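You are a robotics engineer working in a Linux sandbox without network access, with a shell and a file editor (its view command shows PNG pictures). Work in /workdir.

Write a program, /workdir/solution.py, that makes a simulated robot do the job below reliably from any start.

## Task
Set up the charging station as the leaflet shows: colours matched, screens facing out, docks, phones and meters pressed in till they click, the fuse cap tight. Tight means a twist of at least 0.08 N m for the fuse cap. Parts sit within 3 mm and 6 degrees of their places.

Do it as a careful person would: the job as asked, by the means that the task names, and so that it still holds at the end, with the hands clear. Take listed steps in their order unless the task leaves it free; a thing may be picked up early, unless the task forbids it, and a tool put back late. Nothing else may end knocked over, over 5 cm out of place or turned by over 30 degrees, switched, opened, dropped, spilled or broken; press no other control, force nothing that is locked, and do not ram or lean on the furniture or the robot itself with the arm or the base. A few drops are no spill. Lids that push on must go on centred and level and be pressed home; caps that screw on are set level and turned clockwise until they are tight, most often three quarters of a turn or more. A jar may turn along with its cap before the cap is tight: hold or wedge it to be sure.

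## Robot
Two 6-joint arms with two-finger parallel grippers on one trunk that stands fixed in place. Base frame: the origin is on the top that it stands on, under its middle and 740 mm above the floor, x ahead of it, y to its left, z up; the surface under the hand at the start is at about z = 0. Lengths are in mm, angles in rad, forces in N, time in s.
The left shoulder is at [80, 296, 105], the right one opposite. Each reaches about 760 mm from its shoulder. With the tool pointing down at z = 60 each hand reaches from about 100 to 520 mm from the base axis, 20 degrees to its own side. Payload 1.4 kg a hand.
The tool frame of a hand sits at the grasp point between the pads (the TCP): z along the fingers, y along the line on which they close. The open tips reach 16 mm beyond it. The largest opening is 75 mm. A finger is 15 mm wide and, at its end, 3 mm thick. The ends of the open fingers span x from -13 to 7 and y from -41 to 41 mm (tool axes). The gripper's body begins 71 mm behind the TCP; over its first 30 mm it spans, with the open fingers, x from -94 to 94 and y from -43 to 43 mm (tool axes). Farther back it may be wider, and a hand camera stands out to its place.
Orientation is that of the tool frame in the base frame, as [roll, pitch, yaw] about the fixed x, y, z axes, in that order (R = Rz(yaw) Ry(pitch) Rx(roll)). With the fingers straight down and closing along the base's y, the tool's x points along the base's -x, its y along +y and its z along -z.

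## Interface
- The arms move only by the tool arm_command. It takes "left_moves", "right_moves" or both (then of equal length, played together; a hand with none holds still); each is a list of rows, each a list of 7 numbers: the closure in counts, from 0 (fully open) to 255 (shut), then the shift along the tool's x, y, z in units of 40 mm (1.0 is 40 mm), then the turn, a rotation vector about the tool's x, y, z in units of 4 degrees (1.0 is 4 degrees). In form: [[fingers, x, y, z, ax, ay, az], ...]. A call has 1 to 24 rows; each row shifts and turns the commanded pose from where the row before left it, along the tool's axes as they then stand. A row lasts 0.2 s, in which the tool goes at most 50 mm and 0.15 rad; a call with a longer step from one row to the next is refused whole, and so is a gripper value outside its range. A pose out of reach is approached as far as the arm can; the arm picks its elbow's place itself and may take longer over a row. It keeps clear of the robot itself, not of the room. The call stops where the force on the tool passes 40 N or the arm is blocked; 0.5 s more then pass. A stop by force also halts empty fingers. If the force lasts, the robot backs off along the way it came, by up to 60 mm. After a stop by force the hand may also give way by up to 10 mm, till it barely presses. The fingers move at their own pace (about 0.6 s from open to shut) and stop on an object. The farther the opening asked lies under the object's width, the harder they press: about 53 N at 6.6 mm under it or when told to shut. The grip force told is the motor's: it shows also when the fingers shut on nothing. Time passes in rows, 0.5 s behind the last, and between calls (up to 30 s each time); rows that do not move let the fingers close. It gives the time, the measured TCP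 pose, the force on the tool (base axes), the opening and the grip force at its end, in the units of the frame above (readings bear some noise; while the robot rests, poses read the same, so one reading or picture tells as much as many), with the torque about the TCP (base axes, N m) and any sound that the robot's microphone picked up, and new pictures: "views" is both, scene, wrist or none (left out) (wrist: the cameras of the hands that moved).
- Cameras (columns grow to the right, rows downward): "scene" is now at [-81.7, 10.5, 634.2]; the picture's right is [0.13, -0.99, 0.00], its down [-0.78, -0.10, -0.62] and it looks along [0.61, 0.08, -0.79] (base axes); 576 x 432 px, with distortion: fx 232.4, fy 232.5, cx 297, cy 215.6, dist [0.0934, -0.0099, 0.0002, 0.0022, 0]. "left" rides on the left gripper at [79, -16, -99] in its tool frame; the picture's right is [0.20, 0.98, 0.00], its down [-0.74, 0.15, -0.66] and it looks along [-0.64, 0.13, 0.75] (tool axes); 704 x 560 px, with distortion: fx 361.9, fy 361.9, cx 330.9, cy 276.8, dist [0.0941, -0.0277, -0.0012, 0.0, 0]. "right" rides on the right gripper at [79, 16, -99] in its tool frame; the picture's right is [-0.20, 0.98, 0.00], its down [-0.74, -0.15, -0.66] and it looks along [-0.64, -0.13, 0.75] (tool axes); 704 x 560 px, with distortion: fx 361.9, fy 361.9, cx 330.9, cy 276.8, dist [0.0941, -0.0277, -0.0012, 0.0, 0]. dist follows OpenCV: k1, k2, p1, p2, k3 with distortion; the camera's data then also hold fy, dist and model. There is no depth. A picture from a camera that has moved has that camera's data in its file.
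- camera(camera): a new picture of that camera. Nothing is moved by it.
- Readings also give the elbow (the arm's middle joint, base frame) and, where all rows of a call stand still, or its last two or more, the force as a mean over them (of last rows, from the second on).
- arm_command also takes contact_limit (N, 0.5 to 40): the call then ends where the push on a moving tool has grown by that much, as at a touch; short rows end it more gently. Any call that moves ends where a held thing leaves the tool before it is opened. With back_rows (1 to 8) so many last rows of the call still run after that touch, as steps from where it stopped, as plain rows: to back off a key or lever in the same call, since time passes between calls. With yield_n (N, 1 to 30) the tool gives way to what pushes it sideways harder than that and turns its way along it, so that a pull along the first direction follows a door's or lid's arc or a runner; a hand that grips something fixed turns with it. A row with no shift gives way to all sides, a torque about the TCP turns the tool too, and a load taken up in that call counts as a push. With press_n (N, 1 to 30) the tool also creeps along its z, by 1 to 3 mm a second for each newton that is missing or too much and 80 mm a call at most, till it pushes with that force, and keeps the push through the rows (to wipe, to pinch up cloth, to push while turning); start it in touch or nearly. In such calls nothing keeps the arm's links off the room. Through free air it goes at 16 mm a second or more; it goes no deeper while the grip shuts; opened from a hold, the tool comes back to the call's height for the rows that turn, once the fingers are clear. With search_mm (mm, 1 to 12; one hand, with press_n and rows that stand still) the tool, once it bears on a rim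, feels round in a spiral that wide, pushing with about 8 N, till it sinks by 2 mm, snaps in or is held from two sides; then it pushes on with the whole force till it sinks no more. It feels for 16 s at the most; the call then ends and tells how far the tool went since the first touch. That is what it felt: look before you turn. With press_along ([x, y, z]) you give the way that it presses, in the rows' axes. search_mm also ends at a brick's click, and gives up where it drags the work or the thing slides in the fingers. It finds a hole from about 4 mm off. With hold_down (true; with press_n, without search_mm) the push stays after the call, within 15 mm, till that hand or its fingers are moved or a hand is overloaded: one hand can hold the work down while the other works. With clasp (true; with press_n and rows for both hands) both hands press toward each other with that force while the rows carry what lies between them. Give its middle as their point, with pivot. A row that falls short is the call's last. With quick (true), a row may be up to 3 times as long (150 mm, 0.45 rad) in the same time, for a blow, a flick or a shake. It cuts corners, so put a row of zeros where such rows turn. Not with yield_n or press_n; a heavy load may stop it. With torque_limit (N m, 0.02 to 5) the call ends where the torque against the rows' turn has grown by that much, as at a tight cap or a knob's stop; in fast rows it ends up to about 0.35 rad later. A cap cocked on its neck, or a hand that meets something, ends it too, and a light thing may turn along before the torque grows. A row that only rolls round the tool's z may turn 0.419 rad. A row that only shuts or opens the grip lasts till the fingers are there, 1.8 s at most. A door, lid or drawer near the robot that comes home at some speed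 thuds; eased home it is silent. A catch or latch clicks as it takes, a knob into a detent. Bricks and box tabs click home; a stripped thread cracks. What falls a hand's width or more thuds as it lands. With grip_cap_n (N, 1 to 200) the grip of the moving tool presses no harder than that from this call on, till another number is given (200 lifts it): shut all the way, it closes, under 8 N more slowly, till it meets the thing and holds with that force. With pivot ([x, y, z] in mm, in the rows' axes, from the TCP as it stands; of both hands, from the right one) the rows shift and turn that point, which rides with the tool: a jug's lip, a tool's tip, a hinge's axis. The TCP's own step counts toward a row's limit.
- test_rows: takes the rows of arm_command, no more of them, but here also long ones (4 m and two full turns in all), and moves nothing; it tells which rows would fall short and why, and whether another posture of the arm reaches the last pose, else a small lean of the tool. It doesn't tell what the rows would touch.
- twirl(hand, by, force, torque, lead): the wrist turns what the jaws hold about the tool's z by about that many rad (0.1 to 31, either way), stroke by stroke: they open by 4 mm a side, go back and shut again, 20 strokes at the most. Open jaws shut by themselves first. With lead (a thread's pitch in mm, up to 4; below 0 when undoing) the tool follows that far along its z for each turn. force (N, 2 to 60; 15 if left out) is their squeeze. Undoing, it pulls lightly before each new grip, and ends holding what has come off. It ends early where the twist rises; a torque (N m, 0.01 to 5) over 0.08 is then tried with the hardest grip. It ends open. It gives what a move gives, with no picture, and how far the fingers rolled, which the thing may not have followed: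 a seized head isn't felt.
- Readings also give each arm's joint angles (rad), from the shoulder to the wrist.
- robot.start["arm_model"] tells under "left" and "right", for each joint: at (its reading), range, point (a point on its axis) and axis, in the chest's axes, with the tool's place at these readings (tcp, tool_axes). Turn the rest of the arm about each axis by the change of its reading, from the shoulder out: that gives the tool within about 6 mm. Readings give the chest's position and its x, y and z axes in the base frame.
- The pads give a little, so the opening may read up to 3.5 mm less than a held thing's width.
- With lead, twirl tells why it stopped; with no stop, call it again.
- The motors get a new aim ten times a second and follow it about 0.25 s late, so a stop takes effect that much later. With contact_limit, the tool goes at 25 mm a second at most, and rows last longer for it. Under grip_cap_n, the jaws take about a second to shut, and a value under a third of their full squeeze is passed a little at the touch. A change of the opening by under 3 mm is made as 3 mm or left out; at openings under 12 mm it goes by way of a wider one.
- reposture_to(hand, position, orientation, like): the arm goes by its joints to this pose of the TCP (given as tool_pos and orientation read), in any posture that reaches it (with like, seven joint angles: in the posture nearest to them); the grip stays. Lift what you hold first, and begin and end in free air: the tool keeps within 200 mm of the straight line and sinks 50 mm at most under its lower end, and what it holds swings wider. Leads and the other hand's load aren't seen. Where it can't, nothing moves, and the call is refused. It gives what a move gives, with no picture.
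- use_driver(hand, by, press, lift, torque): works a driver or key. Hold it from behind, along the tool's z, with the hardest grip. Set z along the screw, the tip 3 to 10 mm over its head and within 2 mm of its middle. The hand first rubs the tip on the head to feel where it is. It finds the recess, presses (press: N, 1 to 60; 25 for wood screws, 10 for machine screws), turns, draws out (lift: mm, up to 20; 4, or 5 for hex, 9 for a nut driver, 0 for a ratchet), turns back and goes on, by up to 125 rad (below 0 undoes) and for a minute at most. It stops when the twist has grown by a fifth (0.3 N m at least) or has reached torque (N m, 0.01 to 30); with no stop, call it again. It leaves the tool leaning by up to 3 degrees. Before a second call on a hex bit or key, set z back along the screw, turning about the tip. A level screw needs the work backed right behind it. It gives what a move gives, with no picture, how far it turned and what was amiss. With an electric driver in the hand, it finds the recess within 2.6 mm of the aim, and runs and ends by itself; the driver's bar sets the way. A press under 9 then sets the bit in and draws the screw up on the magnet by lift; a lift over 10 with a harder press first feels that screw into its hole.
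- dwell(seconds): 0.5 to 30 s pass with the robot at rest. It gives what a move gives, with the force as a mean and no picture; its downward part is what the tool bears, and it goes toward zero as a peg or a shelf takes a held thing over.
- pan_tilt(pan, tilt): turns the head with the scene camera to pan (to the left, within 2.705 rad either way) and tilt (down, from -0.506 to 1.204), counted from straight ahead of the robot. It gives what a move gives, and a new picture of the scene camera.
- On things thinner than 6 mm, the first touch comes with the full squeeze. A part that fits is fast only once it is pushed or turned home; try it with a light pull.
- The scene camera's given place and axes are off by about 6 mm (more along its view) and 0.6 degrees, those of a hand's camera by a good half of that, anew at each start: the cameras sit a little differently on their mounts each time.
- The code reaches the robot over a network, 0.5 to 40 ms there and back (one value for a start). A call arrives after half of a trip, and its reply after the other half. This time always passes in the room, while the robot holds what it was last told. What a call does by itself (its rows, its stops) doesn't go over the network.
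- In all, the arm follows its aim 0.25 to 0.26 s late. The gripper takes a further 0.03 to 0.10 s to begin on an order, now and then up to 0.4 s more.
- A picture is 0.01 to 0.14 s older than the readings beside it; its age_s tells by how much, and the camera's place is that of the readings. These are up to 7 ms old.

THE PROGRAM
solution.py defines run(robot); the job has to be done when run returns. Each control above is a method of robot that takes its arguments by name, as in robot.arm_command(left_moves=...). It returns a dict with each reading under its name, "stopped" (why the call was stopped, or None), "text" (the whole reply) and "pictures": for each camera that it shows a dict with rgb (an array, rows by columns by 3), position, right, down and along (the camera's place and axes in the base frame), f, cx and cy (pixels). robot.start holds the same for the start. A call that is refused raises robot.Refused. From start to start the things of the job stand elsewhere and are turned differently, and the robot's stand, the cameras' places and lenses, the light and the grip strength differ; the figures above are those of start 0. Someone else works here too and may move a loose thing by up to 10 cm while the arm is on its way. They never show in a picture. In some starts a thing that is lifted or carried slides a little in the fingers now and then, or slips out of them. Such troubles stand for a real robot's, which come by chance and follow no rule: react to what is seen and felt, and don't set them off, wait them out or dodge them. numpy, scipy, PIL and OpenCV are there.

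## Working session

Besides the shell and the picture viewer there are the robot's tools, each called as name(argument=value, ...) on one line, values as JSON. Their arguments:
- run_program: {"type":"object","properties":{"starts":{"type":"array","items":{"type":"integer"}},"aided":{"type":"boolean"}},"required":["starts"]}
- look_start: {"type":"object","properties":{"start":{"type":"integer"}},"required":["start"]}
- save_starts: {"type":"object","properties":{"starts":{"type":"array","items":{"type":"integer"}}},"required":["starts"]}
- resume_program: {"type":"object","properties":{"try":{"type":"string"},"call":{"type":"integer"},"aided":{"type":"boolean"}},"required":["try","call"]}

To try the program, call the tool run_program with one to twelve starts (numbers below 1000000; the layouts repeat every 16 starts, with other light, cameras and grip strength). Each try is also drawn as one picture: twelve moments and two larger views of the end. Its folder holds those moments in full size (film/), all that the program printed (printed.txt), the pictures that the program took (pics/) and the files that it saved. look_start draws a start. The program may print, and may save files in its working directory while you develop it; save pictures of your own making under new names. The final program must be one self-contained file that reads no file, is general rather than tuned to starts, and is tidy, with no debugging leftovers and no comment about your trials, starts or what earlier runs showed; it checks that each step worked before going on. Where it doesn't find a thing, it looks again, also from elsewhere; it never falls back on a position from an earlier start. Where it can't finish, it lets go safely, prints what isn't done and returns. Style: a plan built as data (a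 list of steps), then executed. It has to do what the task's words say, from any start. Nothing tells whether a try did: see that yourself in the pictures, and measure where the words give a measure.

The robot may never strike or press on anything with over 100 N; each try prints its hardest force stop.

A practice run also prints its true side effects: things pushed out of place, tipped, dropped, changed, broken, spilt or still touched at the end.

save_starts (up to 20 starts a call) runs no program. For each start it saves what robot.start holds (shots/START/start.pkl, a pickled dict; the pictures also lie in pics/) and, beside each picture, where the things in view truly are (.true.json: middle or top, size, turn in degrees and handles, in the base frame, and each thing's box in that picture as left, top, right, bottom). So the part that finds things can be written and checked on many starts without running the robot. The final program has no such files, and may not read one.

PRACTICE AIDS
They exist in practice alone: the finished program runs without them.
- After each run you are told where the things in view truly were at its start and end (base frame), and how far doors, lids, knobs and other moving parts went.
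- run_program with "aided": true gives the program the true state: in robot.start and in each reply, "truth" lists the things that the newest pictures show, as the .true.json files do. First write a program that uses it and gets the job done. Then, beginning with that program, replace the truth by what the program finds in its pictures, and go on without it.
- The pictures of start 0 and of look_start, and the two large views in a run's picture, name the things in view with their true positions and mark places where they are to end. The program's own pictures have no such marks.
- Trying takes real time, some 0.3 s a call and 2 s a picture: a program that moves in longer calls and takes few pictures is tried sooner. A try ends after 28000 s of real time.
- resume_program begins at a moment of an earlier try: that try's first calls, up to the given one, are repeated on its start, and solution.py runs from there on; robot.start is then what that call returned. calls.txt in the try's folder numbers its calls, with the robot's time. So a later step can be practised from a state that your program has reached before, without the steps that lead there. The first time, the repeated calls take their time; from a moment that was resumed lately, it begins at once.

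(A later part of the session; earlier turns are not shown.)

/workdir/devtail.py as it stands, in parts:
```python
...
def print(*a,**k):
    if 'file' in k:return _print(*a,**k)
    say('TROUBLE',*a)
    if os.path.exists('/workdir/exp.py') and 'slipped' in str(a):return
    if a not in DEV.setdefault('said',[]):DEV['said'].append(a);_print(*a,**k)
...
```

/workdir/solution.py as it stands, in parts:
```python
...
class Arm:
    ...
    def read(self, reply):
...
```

View /workdir/v/a.png

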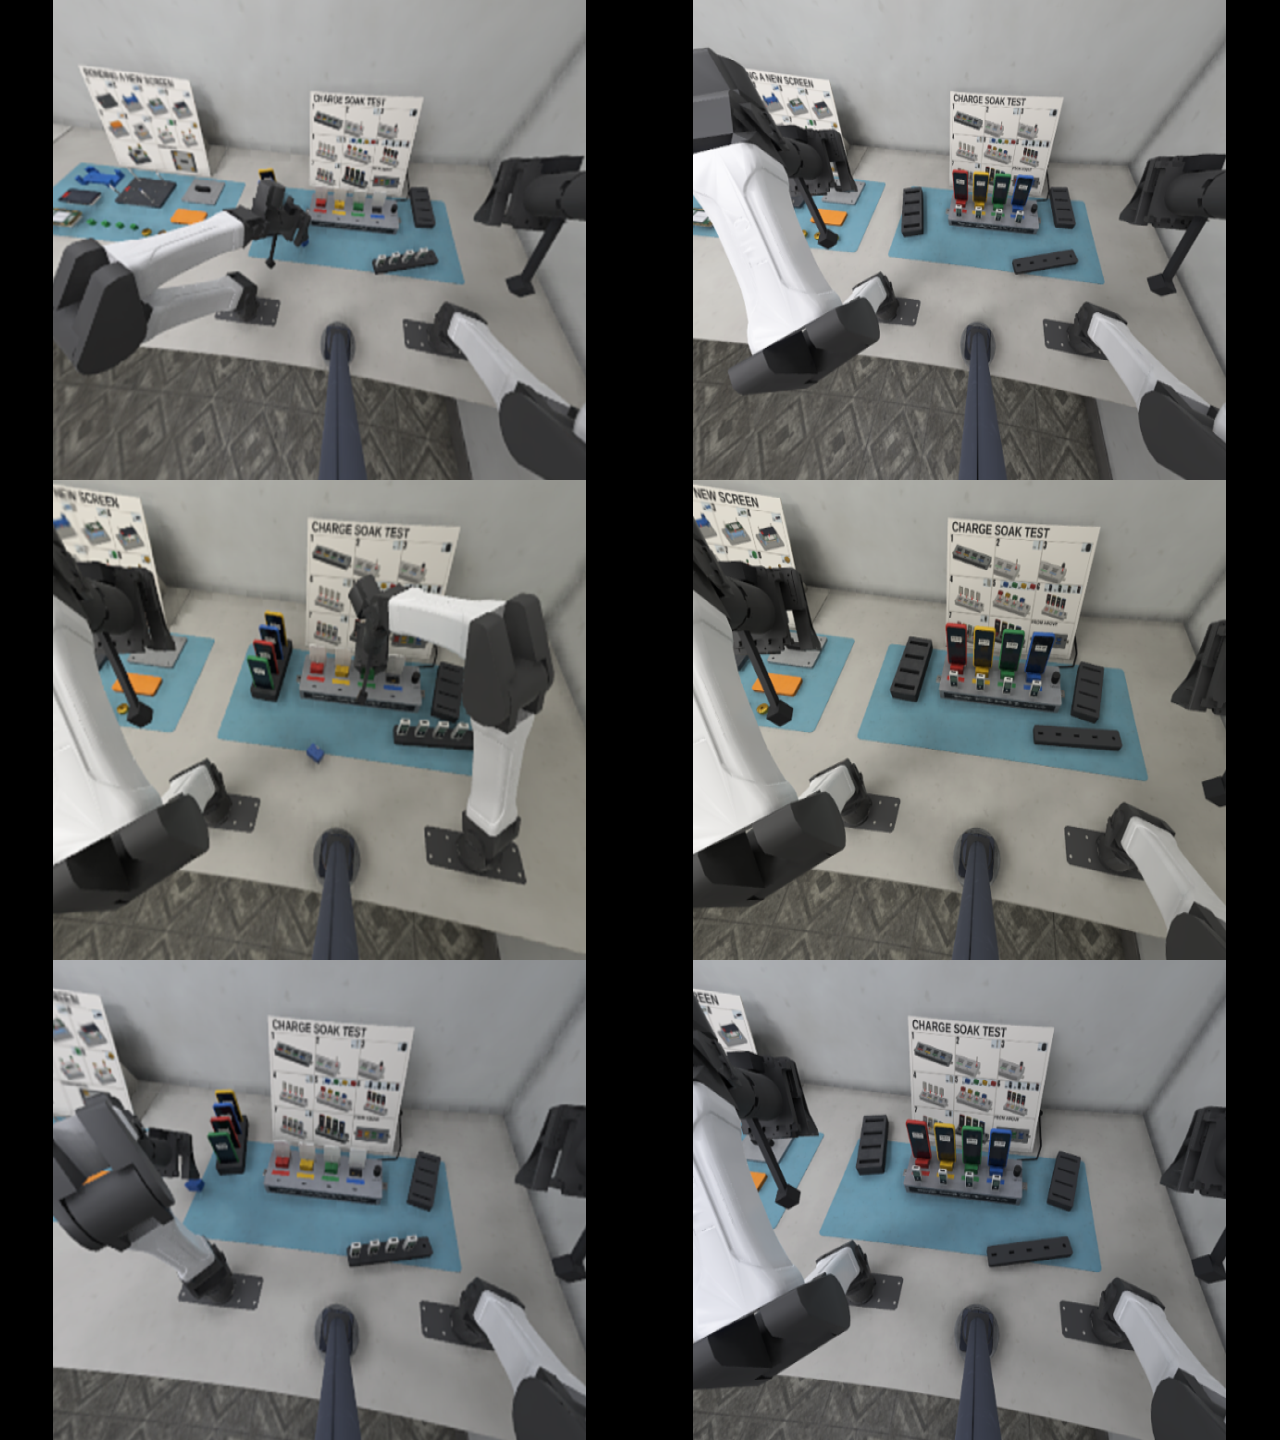

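run_program(starts=[213,214,215,216,217,218,219,220,221,222,223,224], aided=false)

```text
start 213: the program ran to its end; ended at 1028 s after 591 calls; force stops 0; side effects: none; picture: runs/043_start213/film.png
truly, at the start (base frame, mm): back rest middle [419.0, -289.0, 51.0], turned -88.0 degrees; back rest middle [463.0, -288.0, 51.0], turned -88.0 degrees; back rest middle [507.0, -286.0, 51.0], turned -88.0 degrees; back rest middle [551.0, -285.0, 51.0], turned -88.0 degrees; red dock middle [157.0, 0.0, 13.0], turned 86.0 degrees; red phone middle [427.0, 304.0, 71.0], turned -92.0 degrees; plug-in meter middle [319.0, -106.0, 41.0], turned -112.0 degrees; yellow dock middle [121.0, 197.0, 13.0], turned 54.0 degrees; yellow phone middle [535.0, 299.0, 70.0], turned -92.0 degrees; plug-in meter middle [301.0, -150.0, 41.0], turned -112.0 degrees; green dock middle [312.0, 180.0, 15.0], turned -134.0 degrees; green phone middle [379.0, 303.0, 70.0], turned -92.0 degrees; plug-in meter middle [282.0, -195.0, 41.0], turned -112.0 degrees; blue dock middle [243.0, 160.0, 15.0], turned -82.0 degrees; blue phone middle [483.0, 300.0, 70.0], turned -92.0 degrees; plug-in meter middle [264.0, -239.0, 41.0], turned -112.0 degrees
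truly, at the end (base frame, mm): back rest middle [460.0, 160.0, 59.0], turned -90.0 degrees; back rest middle [460.0, 82.0, 59.0], turned -90.0 degrees; back rest middle [460.0, 4.0, 59.0], turned -90.0 degrees; back rest middle [460.0, -74.0, 59.0], turned -90.0 degrees; red dock middle [440.0, 160.0, 41.0], turned -90.0 degrees; red phone middle [450.0, 160.0, 110.0], turned -90.0 degrees; plug-in meter middle [384.0, 160.0, 57.0], turned -90.0 degrees; yellow dock middle [440.0, 82.0, 41.0], turned -89.0 degrees; yellow phone middle [450.0, 82.0, 110.0], turned -90.0 degrees; plug-in meter middle [384.0, 82.0, 57.0], turned -90.0 degrees; green dock middle [440.0, 4.0, 41.0], turned -90.0 degrees; green phone middle [450.0, 4.0, 110.0], turned -90.0 degrees; plug-in meter middle [384.0, 4.0, 57.0], turned -89.0 degrees; blue dock middle [440.0, -74.0, 41.0], turned -90.0 degrees; blue phone middle [450.0, -74.0, 110.0], turned -91.0 degrees; plug-in meter middle [384.0, -74.0, 57.0], turned -89.0 degrees
done

start 214: the program ran to its end; ended at 1043 s after 620 calls; force stops 0; side effects: none; picture: runs/043_start214/film.png
truly, at the start (base frame, mm): back rest middle [361.0, -229.0, 51.0], turned -76.0 degrees; back rest middle [403.0, -218.0, 51.0], turned -76.0 degrees; back rest middle [446.0, -208.0, 51.0], turned -76.0 degrees; back rest middle [489.0, -198.0, 51.0], turned -76.0 degrees; red dock middle [158.0, 90.0, 13.0], turned -114.0 degrees; red phone middle [334.0, 340.0, 71.0], turned -72.0 degrees; plug-in meter middle [261.0, 0.0, 41.0], turned -95.0 degrees; yellow dock middle [302.0, 131.0, 15.0], turned 38.0 degrees; yellow phone middle [436.0, 369.0, 70.0], turned -71.0 degrees; plug-in meter middle [257.0,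 -48.0, 41.0], turned -95.0 degrees; green dock middle [236.0, 166.0, 15.0], turned 109.0 degrees; green phone middle [287.0, 320.0, 70.0], turned -72.0 degrees; plug-in meter middle [252.0, -96.0, 41.0], turned -95.0 degrees; blue dock middle [204.0, 244.0, 15.0], turned 126.0 degrees; blue phone middle [387.0, 353.0, 70.0], turned -73.0 degrees; plug-in meter middle [248.0, -144.0, 41.0], turned -95.0 degrees
truly, at the end (base frame, mm): back rest middle [460.0, 210.0, 59.0], turned -90.0 degrees; back rest middle [460.0, 132.0, 59.0], turned -90.0 degrees; back rest middle [460.0, 54.0, 59.0], turned -90.0 degrees; back rest middle [460.0, -24.0, 59.0], turned -90.0 degrees; red dock middle [440.0, 210.0, 41.0], turned -90.0 degrees; red phone middle [450.0, 210.0, 110.0], turned -90.0 degrees; plug-in meter middle [384.0, 210.0, 57.0], turned -90.0 degrees; yellow dock middle [440.0, 132.0, 41.0], turned -90.0 degrees; yellow phone middle [450.0, 132.0, 110.0], turned -90.0 degrees; plug-in meter middle [384.0, 132.0, 57.0], turned -91.0 degrees; green dock middle [440.0, 54.0, 41.0], turned -90.0 degrees; green phone middle [450.0, 54.0, 110.0], turned -90.0 degrees; plug-in meter middle [384.0, 54.0, 57.0], turned -91.0 degrees; blue dock middle [440.0, -24.0, 41.0], turned -90.0 degrees; blue phone middle [450.0, -24.0, 110.0], turned -89.0 degrees; plug-in meter middle [384.0, -24.0, 57.0], turned -90.0 degrees
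done

start 215: the program ran to its end; ended at 1053 s after 610 calls; force stops 0; side effects: none; picture: runs/043_start215/film.png
truly, at the start (base frame, mm): back rest middle [374.0, -179.0, 51.0], turned -60.0 degrees; back rest middle [413.0, -158.0, 51.0], turned -60.0 degrees; back rest middle [451.0, -136.0, 51.0], turned -60.0 degrees; back rest middle [489.0, -114.0, 51.0], turned -60.0 degrees; red dock middle [345.0, 387.0, 15.0], turned -166.0 degrees; red phone middle [415.0, 499.0, 70.0], turned -86.0 degrees; plug-in meter middle [223.0, 112.0, 41.0], turned -77.0 degrees; yellow dock middle [269.0, 304.0, 15.0], turned -172.0 degrees; yellow phone middle [518.0, 507.0, 70.0], turned -86.0 degrees; plug-in meter middle [234.0, 66.0, 41.0], turned -77.0 degrees; green dock middle [300.0, 191.0, 15.0], turned 137.0 degrees; green phone middle [363.0, 495.0, 70.0], turned -86.0 degrees; plug-in meter middle [245.0, 19.0, 41.0], turned -77.0 degrees; blue dock middle [327.0, 74.0, 15.0], turned 93.0 degrees; blue phone middle [466.0, 503.0, 70.0], turned -86.0 degrees; plug-in meter middle [257.0, -28.0, 41.0], turned -77.0 degrees
truly, at the end (base frame, mm): back rest middle [461.0, 310.0, 59.0], turned -90.0 degrees; back rest middle [460.0, 232.0, 59.0], turned -90.0 degrees; back rest middle [460.0, 154.0, 59.0], turned -90.0 degrees; back rest middle [460.0, 76.0, 59.0], turned -90.0 degrees; red dock middle [440.0, 310.0, 41.0], turned -90.0 degrees; red phone middle [450.0, 310.0, 110.0], turned -90.0 degrees; plug-in meter middle [384.0, 310.0, 57.0], turned -91.0 degrees; yellow dock middle [440.0, 232.0, 41.0], turned -90.0 degrees; yellow phone middle [450.0, 232.0, 110.0], turned -90.0 degrees; plug-in meter middle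 [384.0, 232.0, 57.0], turned -90.0 degrees; green dock middle [440.0, 154.0, 41.0], turned -90.0 degrees; green phone middle [450.0, 154.0, 110.0], turned -90.0 degrees; plug-in meter middle [384.0, 76.0, 57.0], turned -90.0 degrees; blue dock middle [440.0, 76.0, 41.0], turned -90.0 degrees; blue phone middle [450.0, 76.0, 110.0], turned -90.0 degrees; plug-in meter middle [384.0, 154.0, 57.0], turned -90.0 degrees
done

start 216: the program ran to its end; ended at 1070 s after 630 calls; force stops 0; side effects: none; picture: runs/043_start216/film.png
truly, at the start (base frame, mm): back rest middle [354.0, -257.0, 51.0], turned -94.0 degrees; back rest middle [398.0, -260.0, 51.0], turned -94.0 degrees; back rest middle [441.0, -263.0, 51.0], turned -94.0 degrees; back rest middle [485.0, -266.0, 51.0], turned -94.0 degrees; red dock middle [486.0, -163.0, 15.0], turned -179.0 degrees; red phone middle [392.0, 394.0, 70.0], turned -63.0 degrees; plug-in meter middle [216.0, -46.0, 41.0], turned -69.0 degrees; yellow dock middle [245.0, 152.0, 15.0], turned 177.0 degrees; yellow phone middle [484.0, 442.0, 70.0], turned -63.0 degrees; plug-in meter middle [233.0, -91.0, 41.0], turned -69.0 degrees; green dock middle [266.0, 298.0, 15.0], turned 103.0 degrees; green phone middle [345.0, 371.0, 70.0], turned -63.0 degrees; plug-in meter middle [250.0, -135.0, 41.0], turned -69.0 degrees; blue dock middle [230.0, 367.0, 15.0], turned 177.0 degrees; blue phone middle [438.0, 418.0, 70.0], turned -63.0 degrees; plug-in meter middle [268.0, -180.0, 41.0], turned -69.0 degrees
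truly, at the end (base frame, mm): back rest middle [410.0, 210.0, 59.0], turned -90.0 degrees; back rest middle [410.0, 132.0, 59.0], turned -90.0 degrees; back rest middle [410.0, 54.0, 59.0], turned -90.0 degrees; back rest middle [410.0, -24.0, 59.0], turned -90.0 degrees; red dock middle [390.0, 210.0, 41.0], turned -90.0 degrees; red phone middle [400.0, 210.0, 110.0], turned -89.0 degrees; plug-in meter middle [334.0, 210.0, 57.0], turned -90.0 degrees; yellow dock middle [390.0, 132.0, 41.0], turned -90.0 degrees; yellow phone middle [400.0, 132.0, 110.0], turned -90.0 degrees; plug-in meter middle [334.0, 132.0, 57.0], turned -89.0 degrees; green dock middle [390.0, 54.0, 41.0], turned -91.0 degrees; green phone middle [400.0, 54.0, 110.0], turned -90.0 degrees; plug-in meter middle [334.0, 54.0, 57.0], turned -90.0 degrees; blue dock middle [390.0, -24.0, 41.0], turned -89.0 degrees; blue phone middle [400.0, -24.0, 110.0], turned -90.0 degrees; plug-in meter middle [334.0, -24.0, 57.0], turned -90.0 degrees
done

start 217: the program ran to its end; ended at 986 s after 577 calls; force stops 0; side effects: none; picture: runs/043_start217/film.png
truly, at the start (base frame, mm): back rest middle [421.0, -314.0, 50.0], turned -88.0 degrees; back rest middle [468.0, -312.0, 51.0], turned -88.0 degrees; back rest middle [512.0, -310.0, 51.0], turned -88.0 degrees; back rest middle [556.0, -309.0, 51.0], turned -88.0 degrees; red dock middle [368.0, 201.0, 15.0], turned -136.0 degrees; red phone middle [377.0, 307.0, 70.0], turned -75.0 degrees; plug-in meter middle [236.0, -129.0, 41.0], turned -74.0 degrees; yellow dock middle [264.0, 167.0, 15.0], turned 27.0 degrees; yellow phone middle [477.0, 334.0, 70.0], turned -75.0 degrees; plug-in meter middle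 [248.0, -175.0, 41.0], turned -74.0 degrees; green dock middle [89.0, 77.0, 13.0], turned 109.0 degrees; green phone middle [325.0, 294.0, 70.0], turned -75.0 degrees; plug-in meter middle [261.0, -221.0, 41.0], turned -74.0 degrees; blue dock middle [308.0, 42.0, 15.0], turned 159.0 degrees; blue phone middle [427.0, 320.0, 70.0], turned -75.0 degrees; plug-in meter middle [274.0, -268.0, 41.0], turned -74.0 degrees
truly, at the end (base frame, mm): back rest middle [460.0, -46.0, 59.0], turned -90.0 degrees; back rest middle [460.0, 110.0, 59.0], turned -90.0 degrees; back rest middle [460.0, 32.0, 59.0], turned -90.0 degrees; back rest middle [460.0, -124.0, 59.0], turned -90.0 degrees; red dock middle [440.0, 110.0, 41.0], turned -90.0 degrees; red phone middle [450.0, 110.0, 110.0], turned -89.0 degrees; plug-in meter middle [384.0, 110.0, 57.0], turned -90.0 degrees; yellow dock middle [440.0, 32.0, 41.0], turned -90.0 degrees; yellow phone middle [450.0, 32.0, 110.0], turned -90.0 degrees; plug-in meter middle [384.0, 32.0, 57.0], turned -90.0 degrees; green dock middle [440.0, -46.0, 41.0], turned -90.0 degrees; green phone middle [450.0, -46.0, 110.0], turned -90.0 degrees; plug-in meter middle [384.0, -124.0, 57.0], turned -90.0 degrees; blue dock middle [440.0, -124.0, 41.0], turned -91.0 degrees; blue phone middle [450.0, -124.0, 110.0], turned -91.0 degrees; plug-in meter middle [384.0, -46.0, 57.0], turned -90.0 degrees
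done

start 218: the program ran to its end; ended at 1011 s after 580 calls; force stops 0; side effects: none; picture: runs/043_start218/film.png
truly, at the start (base frame, mm): back rest middle [459.0, -368.0, 51.0], turned -58.0 degrees; back rest middle [496.0, -345.0, 51.0], turned -58.0 degrees; back rest middle [534.0, -321.0, 51.0], turned -58.0 degrees; back rest middle [571.0, -298.0, 51.0], turned -58.0 degrees; fuse middle [341.0, -269.0, 24.0], turned -63.0 degrees; red dock middle [264.0, 41.0, 15.0], turned -91.0 degrees; red phone middle [332.0, 294.0, 70.0], turned -98.0 degrees; plug-in meter middle [255.0, -98.0, 41.0], turned -63.0 degrees; yellow dock middle [324.0, 40.0, 15.0], turned -9.0 degrees; yellow phone middle [431.0, 280.0, 70.0], turned -98.0 degrees; plug-in meter middle [276.0, -141.0, 41.0], turned -63.0 degrees; green dock middle [216.0, -357.0, 15.0], turned -101.0 degrees; green phone middle [281.0, 301.0, 70.0], turned -98.0 degrees; plug-in meter middle [298.0, -184.0, 41.0], turned -63.0 degrees; blue dock middle [281.0, 175.0, 15.0], turned -120.0 degrees; blue phone middle [384.0, 287.0, 70.0], turned -98.0 degrees
truly, at the end (base frame, mm): back rest middle [460.0, 110.0, 59.0], turned -90.0 degrees; back rest middle [460.0, 32.0, 59.0], turned -90.0 degrees; back rest middle [460.0, -46.0, 59.0], turned -90.0 degrees; back rest middle [460.0, -124.0, 59.0], turned -91.0 degrees; red dock middle [440.0, 110.0, 41.0], turned -90.0 degrees; red phone middle [450.0, 110.0, 110.0], turned -90.0 degrees; plug-in meter middle [384.0, -124.0, 57.0], turned -90.0 degrees; yellow dock middle [440.0, 32.0, 41.0], turned -90.0 degrees; yellow phone middle [450.0, 32.0, 110.0], turned -90.0 degrees; plug-in meter middle [384.0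, -46.0, 57.0], turned -90.0 degrees; green dock middle [440.0, -46.0, 41.0], turned -89.0 degrees; green phone middle [450.0, -46.0, 110.0], turned -89.0 degrees; plug-in meter middle [384.0, 32.0, 57.0], turned -90.0 degrees; blue dock middle [440.0, -124.0, 41.0], turned -90.0 degrees; blue phone middle [450.0, -124.0, 110.0], turned -91.0 degrees; plug-in meter middle [384.0, 110.0, 57.0], turned -90.0 degrees
the red dock: the red dock has moved
done

start 219: the program ran to its end; ended at 1012 s after 586 calls; force stops 0; side effects: none; picture: runs/043_start219/film.png
truly, at the start (base frame, mm): back rest middle [410.0, -258.0, 51.0], turned -80.0 degrees; back rest middle [453.0, -250.0, 51.0], turned -80.0 degrees; back rest middle [497.0, -242.0, 51.0], turned -80.0 degrees; back rest middle [540.0, -235.0, 51.0], turned -80.0 degrees; red dock middle [379.0, -150.0, 15.0], turned 93.0 degrees; red phone middle [428.0, 400.0, 70.0], turned -86.0 degrees; plug-in meter middle [272.0, -61.0, 41.0], turned -83.0 degrees; yellow dock middle [138.0, 1.0, 13.0], turned -64.0 degrees; yellow phone middle [532.0, 406.0, 70.0], turned -86.0 degrees; plug-in meter middle [277.0, -109.0, 41.0], turned -83.0 degrees; green dock middle [321.0, 225.0, 15.0], turned 175.0 degrees; green phone middle [376.0, 396.0, 70.0], turned -86.0 degrees; plug-in meter middle [283.0, -156.0, 41.0], turned -83.0 degrees; blue dock middle [272.0, 103.0, 15.0], turned 131.0 degrees; blue phone middle [480.0, 403.0, 70.0], turned -86.0 degrees; plug-in meter middle [289.0, -204.0, 41.0], turned -83.0 degrees
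truly, at the end (base frame, mm): back rest middle [461.0, 210.0, 59.0], turned -90.0 degrees; back rest middle [460.0, 132.0, 59.0], turned -90.0 degrees; back rest middle [459.0, 54.0, 59.0], turned -90.0 degrees; back rest middle [461.0, -24.0, 59.0], turned -90.0 degrees; red dock middle [440.0, 210.0, 41.0], turned -90.0 degrees; red phone middle [450.0, 210.0, 110.0], turned -90.0 degrees; plug-in meter middle [384.0, 210.0, 57.0], turned -90.0 degrees; yellow dock middle [440.0, 132.0, 41.0], turned -90.0 degrees; yellow phone middle [450.0, 132.0, 110.0], turned -90.0 degrees; plug-in meter middle [384.0, 132.0, 57.0], turned -89.0 degrees; green dock middle [440.0, 54.0, 41.0], turned -90.0 degrees; green phone middle [450.0, 54.0, 110.0], turned -90.0 degrees; plug-in meter middle [384.0, 54.0, 57.0], turned -90.0 degrees; blue dock middle [440.0, -24.0, 41.0], turned -90.0 degrees; blue phone middle [450.0, -24.0, 110.0], turned -90.0 degrees; plug-in meter middle [384.0, -24.0, 57.0], turned -90.0 degrees
done

start 220: the program ran to its end; ended at 1126 s after 652 calls; force stops 0; side effects: none; picture: runs/043_start220/film.png
truly, at the start (base frame, mm): back rest middle [409.0, -231.0, 51.0], turned -102.0 degrees; back rest middle [452.0, -239.0, 51.0], turned -102.0 degrees; back rest middle [495.0, -248.0, 51.0], turned -102.0 degrees; back rest middle [538.0, -257.0, 51.0], turned -102.0 degrees; red dock middle [509.0, -72.0, 15.0], turned -76.0 degrees; red phone middle [367.0, 367.0, 70.0], turned -83.0 degrees; plug-in meter middle [255.0, 23.0, 41.0], turned -84.0 degrees; yellow dock middle [243.0, 264.0, 15.0], turned 126.0 degrees; yellow phone middle [470.0, 380.0, 70.0], turned -83.0 degrees; plug-in meter middle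 [261.0, -25.0, 41.0], turned -84.0 degrees; green dock middle [113.0, -2.0, 13.0], turned 135.0 degrees; green phone middle [315.0, 360.0, 70.0], turned -83.0 degrees; plug-in meter middle [266.0, -72.0, 41.0], turned -84.0 degrees; blue dock middle [199.0, 177.0, 14.0], turned 50.0 degrees; blue phone middle [418.0, 373.0, 70.0], turned -83.0 degrees; plug-in meter middle [271.0, -120.0, 41.0], turned -84.0 degrees
truly, at the end (base frame, mm): back rest middle [460.0, 210.0, 59.0], turned -90.0 degrees; back rest middle [460.0, 132.0, 59.0], turned -90.0 degrees; back rest middle [461.0, 54.0, 59.0], turned -90.0 degrees; back rest middle [460.0, -24.0, 59.0], turned -90.0 degrees; red dock middle [440.0, 210.0, 41.0], turned -90.0 degrees; red phone middle [450.0, 210.0, 110.0], turned -90.0 degrees; plug-in meter middle [384.0, 210.0, 57.0], turned -90.0 degrees; yellow dock middle [440.0, 132.0, 41.0], turned -90.0 degrees; yellow phone middle [450.0, 132.0, 110.0], turned -90.0 degrees; plug-in meter middle [384.0, 132.0, 57.0], turned -91.0 degrees; green dock middle [440.0, 54.0, 41.0], turned -89.0 degrees; green phone middle [450.0, 54.0, 110.0], turned -89.0 degrees; plug-in meter middle [384.0, 54.0, 57.0], turned -91.0 degrees; blue dock middle [440.0, -24.0, 41.0], turned -89.0 degrees; blue phone middle [450.0, -24.0, 110.0], turned -90.0 degrees; plug-in meter middle [384.0, -24.0, 57.0], turned -90.0 degrees
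the red bay's back rest: the back rest is out of reach with this grip
done

start 221: the program ran to its end; ended at 956 s after 555 calls; force stops 0; side effects: none; picture: runs/043_start221/film.png
truly, at the start (base frame, mm): back rest middle [364.0, -305.0, 51.0], turned -127.0 degrees; back rest middle [399.0, -331.0, 51.0], turned -127.0 degrees; back rest middle [434.0, -358.0, 51.0], turned -127.0 degrees; back rest middle [469.0, -384.0, 51.0], turned -127.0 degrees; red dock middle [299.0, 123.0, 15.0], turned 163.0 degrees; red phone middle [464.0, 253.0, 70.0], turned -83.0 degrees; plug-in meter middle [281.0, -100.0, 41.0], turned -97.0 degrees; yellow dock middle [366.0, 370.0, 15.0], turned 7.0 degrees; yellow phone middle [567.0, 265.0, 70.0], turned -83.0 degrees; plug-in meter middle [275.0, -148.0, 41.0], turned -97.0 degrees; green dock middle [171.0, -85.0, 13.0], turned 26.0 degrees; green phone middle [407.0, 247.0, 70.0], turned -84.0 degrees; plug-in meter middle [270.0, -196.0, 41.0], turned -97.0 degrees; blue dock middle [264.0, -41.0, 15.0], turned 29.0 degrees; blue phone middle [515.0, 259.0, 70.0], turned -83.0 degrees; plug-in meter middle [264.0, -243.0, 41.0], turned -97.0 degrees
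truly, at the end (base frame, mm): back rest middle [461.0, 32.0, 59.0], turned -90.0 degrees; back rest middle [460.0, -46.0, 59.0], turned -90.0 degrees; back rest middle [460.0, 110.0, 59.0], turned -90.0 degrees; back rest middle [460.0, -124.0, 59.0], turned -90.0 degrees; red dock middle [440.0, 110.0, 41.0], turned -91.0 degrees; red phone middle [450.0, 110.0, 110.0], turned -90.0 degrees; plug-in meter middle [384.0, 110.0, 57.0], turned -89.0 degrees; yellow dock middle [440.0, 32.0, 41.0], turned -90.0 degrees; yellow phone middle [450.0, 32.0, 110.0], turned -90.0 degrees; plug-in meter middle [384.0, 32.0, 57.0], turned -89.0 degrees; green dock middle [440.0, -46.0, 41.0], turned -89.0 degrees; green phone middle [450.0, -46.0, 110.0], turned -90.0 degrees; plug-in meter middle [384.0, -46.0, 57.0], turned -89.0 degrees; blue dock middle [440.0, -124.0, 41.0], turned -90.0 degrees; blue phone middle [450.0, -124.0, 110.0], turned -89.0 degrees; plug-in meter middle [384.0, -124.0, 57.0], turned -89.0 degrees
the red phone: the red phone was not where it had been
done

start 222: the program ran to its end; ended at 1131 s after 640 calls; force stops 0; side effects: none; picture: runs/043_start222/film.png
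truly, at the start (base frame, mm): back rest middle [436.0, -155.0, 51.0], turned -64.0 degrees; back rest middle [476.0, -136.0, 51.0], turned -64.0 degrees; back rest middle [515.0, -116.0, 51.0], turned -64.0 degrees; back rest middle [555.0, -97.0, 51.0], turned -64.0 degrees; red dock middle [308.0, 533.0, 15.0], turned -25.0 degrees; red phone middle [459.0, 454.0, 70.0], turned -84.0 degrees; plug-in meter middle [264.0, 104.0, 41.0], turned -78.0 degrees; yellow dock middle [154.0, 453.0, 13.0], turned 73.0 degrees; yellow phone middle [562.0, 465.0, 70.0], turned -84.0 degrees; plug-in meter middle [274.0, 57.0, 41.0], turned -78.0 degrees; green dock middle [191.0, 24.0, 13.0], turned -52.0 degrees; green phone middle [407.0, 449.0, 70.0], turned -84.0 degrees; plug-in meter middle [284.0, 10.0, 41.0], turned -78.0 degrees; blue dock middle [256.0, 260.0, 15.0], turned -56.0 degrees; blue phone middle [510.0, 460.0, 70.0], turned -84.0 degrees; plug-in meter middle [293.0, -37.0, 41.0], turned -78.0 degrees
truly, at the end (base frame, mm): back rest middle [459.0, 310.0, 59.0], turned -90.0 degrees; back rest middle [461.0, 232.0, 59.0], turned -90.0 degrees; back rest middle [460.0, 154.0, 59.0], turned -90.0 degrees; back rest middle [460.0, 76.0, 59.0], turned -90.0 degrees; red dock middle [440.0, 310.0, 41.0], turned -90.0 degrees; red phone middle [450.0, 310.0, 110.0], turned -90.0 degrees; plug-in meter middle [384.0, 154.0, 57.0], turned -90.0 degrees; yellow dock middle [440.0, 232.0, 41.0], turned -90.0 degrees; yellow phone middle [450.0, 232.0, 110.0], turned -90.0 degrees; plug-in meter middle [384.0, 76.0, 57.0], turned -90.0 degrees; green dock middle [440.0, 154.0, 41.0], turned -90.0 degrees; green phone middle [450.0, 154.0, 110.0], turned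 -90.0 degrees; plug-in meter middle [384.0, 310.0, 57.0], turned -90.0 degrees; blue dock middle [440.0, 76.0, 41.0], turned -90.0 degrees; blue phone middle [450.0, 76.0, 110.0], turned -90.0 degrees; plug-in meter middle [384.0, 232.0, 57.0], turned -91.0 degrees
done

start 223: the simulator could not run this start; take another

start 224: the program ran to its end; ended at 1009 s after 588 calls; force stops 0; side effects: none; picture: runs/043_start224/film.png
truly, at the start (base frame, mm): back rest middle [362.0, -293.0, 51.0], turned -93.0 degrees; back rest middle [406.0, -296.0, 51.0], turned -93.0 degrees; back rest middle [450.0, -298.0, 51.0], turned -93.0 degrees; back rest middle [493.0, -300.0, 51.0], turned -93.0 degrees; red dock middle [384.0, -199.0, 15.0], turned -26.0 degrees; red phone middle [417.0, 358.0, 70.0], turned -116.0 degrees; plug-in meter middle [265.0, 40.0, 41.0], turned -94.0 degrees; yellow dock middle [280.0, 263.0, 15.0], turned 63.0 degrees; yellow phone middle [511.0, 312.0, 70.0], turned -116.0 degrees; plug-in meter middle [261.0, -8.0, 41.0], turned -94.0 degrees; green dock middle [298.0, 149.0, 15.0], turned -87.0 degrees; green phone middle [371.0, 381.0, 70.0], turned -116.0 degrees; plug-in meter middle [258.0, -56.0, 41.0], turned -94.0 degrees; blue dock middle [200.0, 181.0, 14.0], turned 139.0 degrees; blue phone middle [464.0, 335.0, 70.0], turned -116.0 degrees; plug-in meter middle [254.0, -104.0, 41.0], turned -94.0 degrees
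truly, at the end (base frame, mm): back rest middle [461.0, 160.0, 59.0], turned -90.0 degrees; back rest middle [460.0, 82.0, 59.0], turned -90.0 degrees; back rest middle [460.0, 4.0, 59.0], turned -90.0 degrees; back rest middle [460.0, -74.0, 59.0], turned -90.0 degrees; red dock middle [440.0, 160.0, 41.0], turned -90.0 degrees; red phone middle [450.0, 160.0, 110.0], turned -90.0 degrees; plug-in meter middle [384.0, -74.0, 57.0], turned -90.0 degrees; yellow dock middle [440.0, 82.0, 41.0], turned -90.0 degrees; yellow phone middle [450.0, 82.0, 110.0], turned -90.0 degrees; plug-in meter middle [384.0, 4.0, 57.0], turned -90.0 degrees; green dock middle [440.0, 4.0, 41.0], turned -89.0 degrees; green phone middle [450.0, 4.0, 110.0], turned -89.0 degrees; plug-in meter middle [384.0, 160.0, 57.0], turned -89.0 degrees; blue dock middle [440.0, -74.0, 41.0], turned -91.0 degrees; blue phone middle [450.0, -74.0, 110.0], turned -89.0 degrees; plug-in meter middle [384.0, 82.0, 57.0], turned -90.0 degrees
done
```

```bash
cd /workdir && cmp solution.py final_v2.py && echo same && wc -l solution.py && python capcheck.py 043 213:440:-74 214:440:-24 215:440:76 216:390:-24 217:440:-124 218:440:-124 219:440:-24 220:440:-24 221:440:-124 222:440:76 224:440:-74; ls -la v/a.png
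```

```text
same
2622 solution.py
-rw-r--r-- 1 agent agent 1087098 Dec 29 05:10 v/a.png
```

View /workdir/v/a.png

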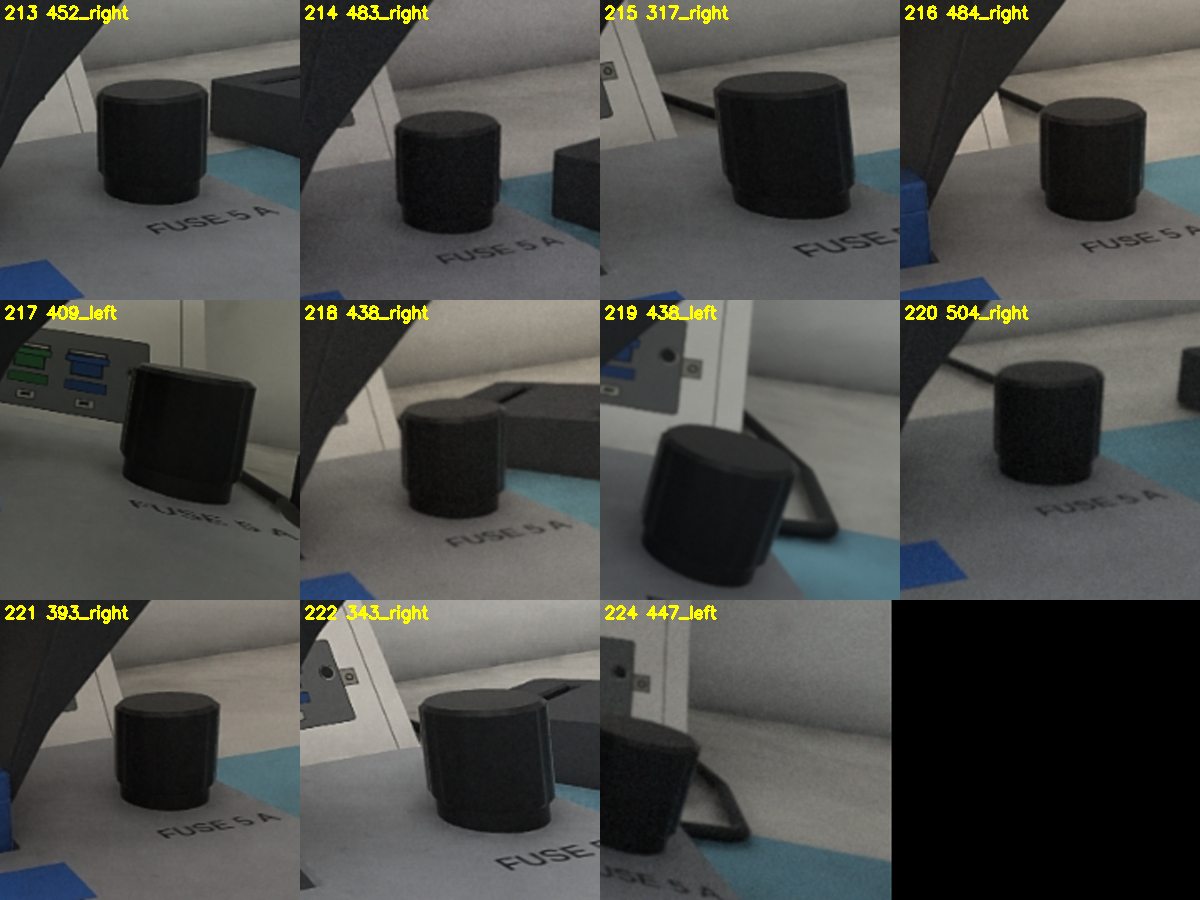

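```bash
cd /workdir && cat capcheck.py; ls; ls tries 2>/dev/null | tail -30
```

```text
"""montage: the cap in a late wrist picture of each run. usage: capcheck.py RUN start:x:yblue ..."""
import sys,glob,json,cv2,numpy as np,os
run=sys.argv[1];tiles=[]
for a in sys.argv[2:]:
    s,x,y=map(int,a.split(':'));P=np.array([x,y-64,50.]);best=None
    fs=sorted(glob.glob(f'runs/{run}_start{s}/pics/*_right.json')+glob.glob(f'runs/{run}_start{s}/pics/*_left.json'),key=lambda f:int(os.path.basename(f).split('_')[0]))
    for k,f in enumerate(fs):
        if k<0.42*len(fs):continue
        c=json.load(open(f));Q=np.array([c['right'],c['down'],c['along']])@(P-c['position'])
        if Q[2]<50:continue
        u,v=Q[:2]/Q[2]*c['f']+(c['cx'],c['cy'])
        if 70<u<634 and 60<v<330:
            cost=np.linalg.norm(Q)+abs(c['position'][2]-50)*1.0+ (60 if abs(u-c['cx']+40)<90 else 0)
            if best is None or cost<best[0]:best=(cost,f,u,v)
    _,f,u,v=best;im=cv2.imread(f[:-5]+'.png');im=cv2.copyMakeBorder(im,90,90,90,90,0);u,v=int(u),int(v)
    t=cv2.resize(im[v:v+180,u:u+180][::-1,::-1],(300,300),interpolation=cv2.INTER_CUBIC)
    cv2.putText(t,f'{s} {os.path.basename(f)[:-5]}',(4,18),0,.55,(0,255,255),2);tiles.append(t)
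while len(tiles)%4:tiles.append(0*tiles[0])
cv2.imwrite('v/a.png',np.vstack([np.hstack(tiles[i:i+4]) for i in range(0,len(tiles),4)]))
__pycache__
an1.py
an2.py
an3.py
an4.py
an5.py
an6.py
ba0.pkl
ba0.py
ba1.pkl
ba1.py
ba2.pkl
ba2.py
big.py
bl.py
build.py
cal1.py
cal2.pkl
cal2.py
capcheck.py
coll.py
data.py
db1.py
dev.py
devtail.py
ed.py
exp_drop.py
exp_drop2.py
final_v1.py
final_v2.py
fing.py
g1.py
g2.py
id1.py
id2.py
kin.py
layouts.pkl
lg.sh
m1.pkl
m1.py
m2.py
mi.py
mi2.py
mksnap.py
mont.py
parts.py
pics
pk.py
plantest.py
plot.py
rp.py
rt1.py
rt2.py
rt3.py
runs
self2.pkl
selfc.py
selfc2.py
selfc3.py
shots
sl.py
slides.py
sm.py
snap.py
solution.py
src
src_019
src_020
src_025
src_027
src_031
src_034
src_037
src_038
src_039
src_042
st1.py
start0
t.pkl
t.py
t2.py
tb1.py
tb2.py
tb3.py
v
vis.py
xlib.py
```

```bash
cd /workdir && for d in runs/042_start* runs/043_start*; do echo "== $d"; cat $d/printed.txt | cut -c1-200; done; ls runs/042_start200; python -c "import ast;ast.parse(open('solution.py').read());print('parses')"; grep -nE "open\(|truth|pickle|imwrite|np\.load" solution.py | head
```

```text
== runs/042_start200
the fuse cap: the fuse cap has moved
done
== runs/042_start201
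the blue dock: the blue dock has moved
done
== runs/042_start202
done
== runs/042_start203
the red dock: the red dock has moved
done
== runs/042_start204
done
== runs/042_start205
the red phone: the red phone has moved
done
== runs/042_start206
done
== runs/042_start208
done
== runs/042_start209
done
== runs/042_start210
there is no free way for the hand; trying another way
done
== runs/042_start211
done
== runs/042_start212
the red bay's back rest: the back rest is out of reach with this grip
done
== runs/043_start213
done
== runs/043_start214
done
== runs/043_start215
done
== runs/043_start216
done
== runs/043_start217
done
== runs/043_start218
the red dock: the red dock has moved
done
== runs/043_start219
done
== runs/043_start220
the red bay's back rest: the back rest is out of reach with this grip
done
== runs/043_start221
the red phone: the red phone was not where it had been
done
== runs/043_start222
done
== runs/043_start224
done
calls.txt
film
film.png
pics
printed.txt
solution.py
parses
```

```bash
cd /workdir && for s in 200 210; do echo "== $s"; grep -niE "force|stopp" runs/042_start$s/calls.txt | cut -c1-220 | head -20; done; head -5 runs/042_start200/calls.txt | cut -c1-220
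```

```text
== 200
== 210
1 3.5 s arm_command
2 6.7 s arm_command
3 7.9 s pan_tilt
4 14.0 s reposture_to
5 16.8 s arm_command
```

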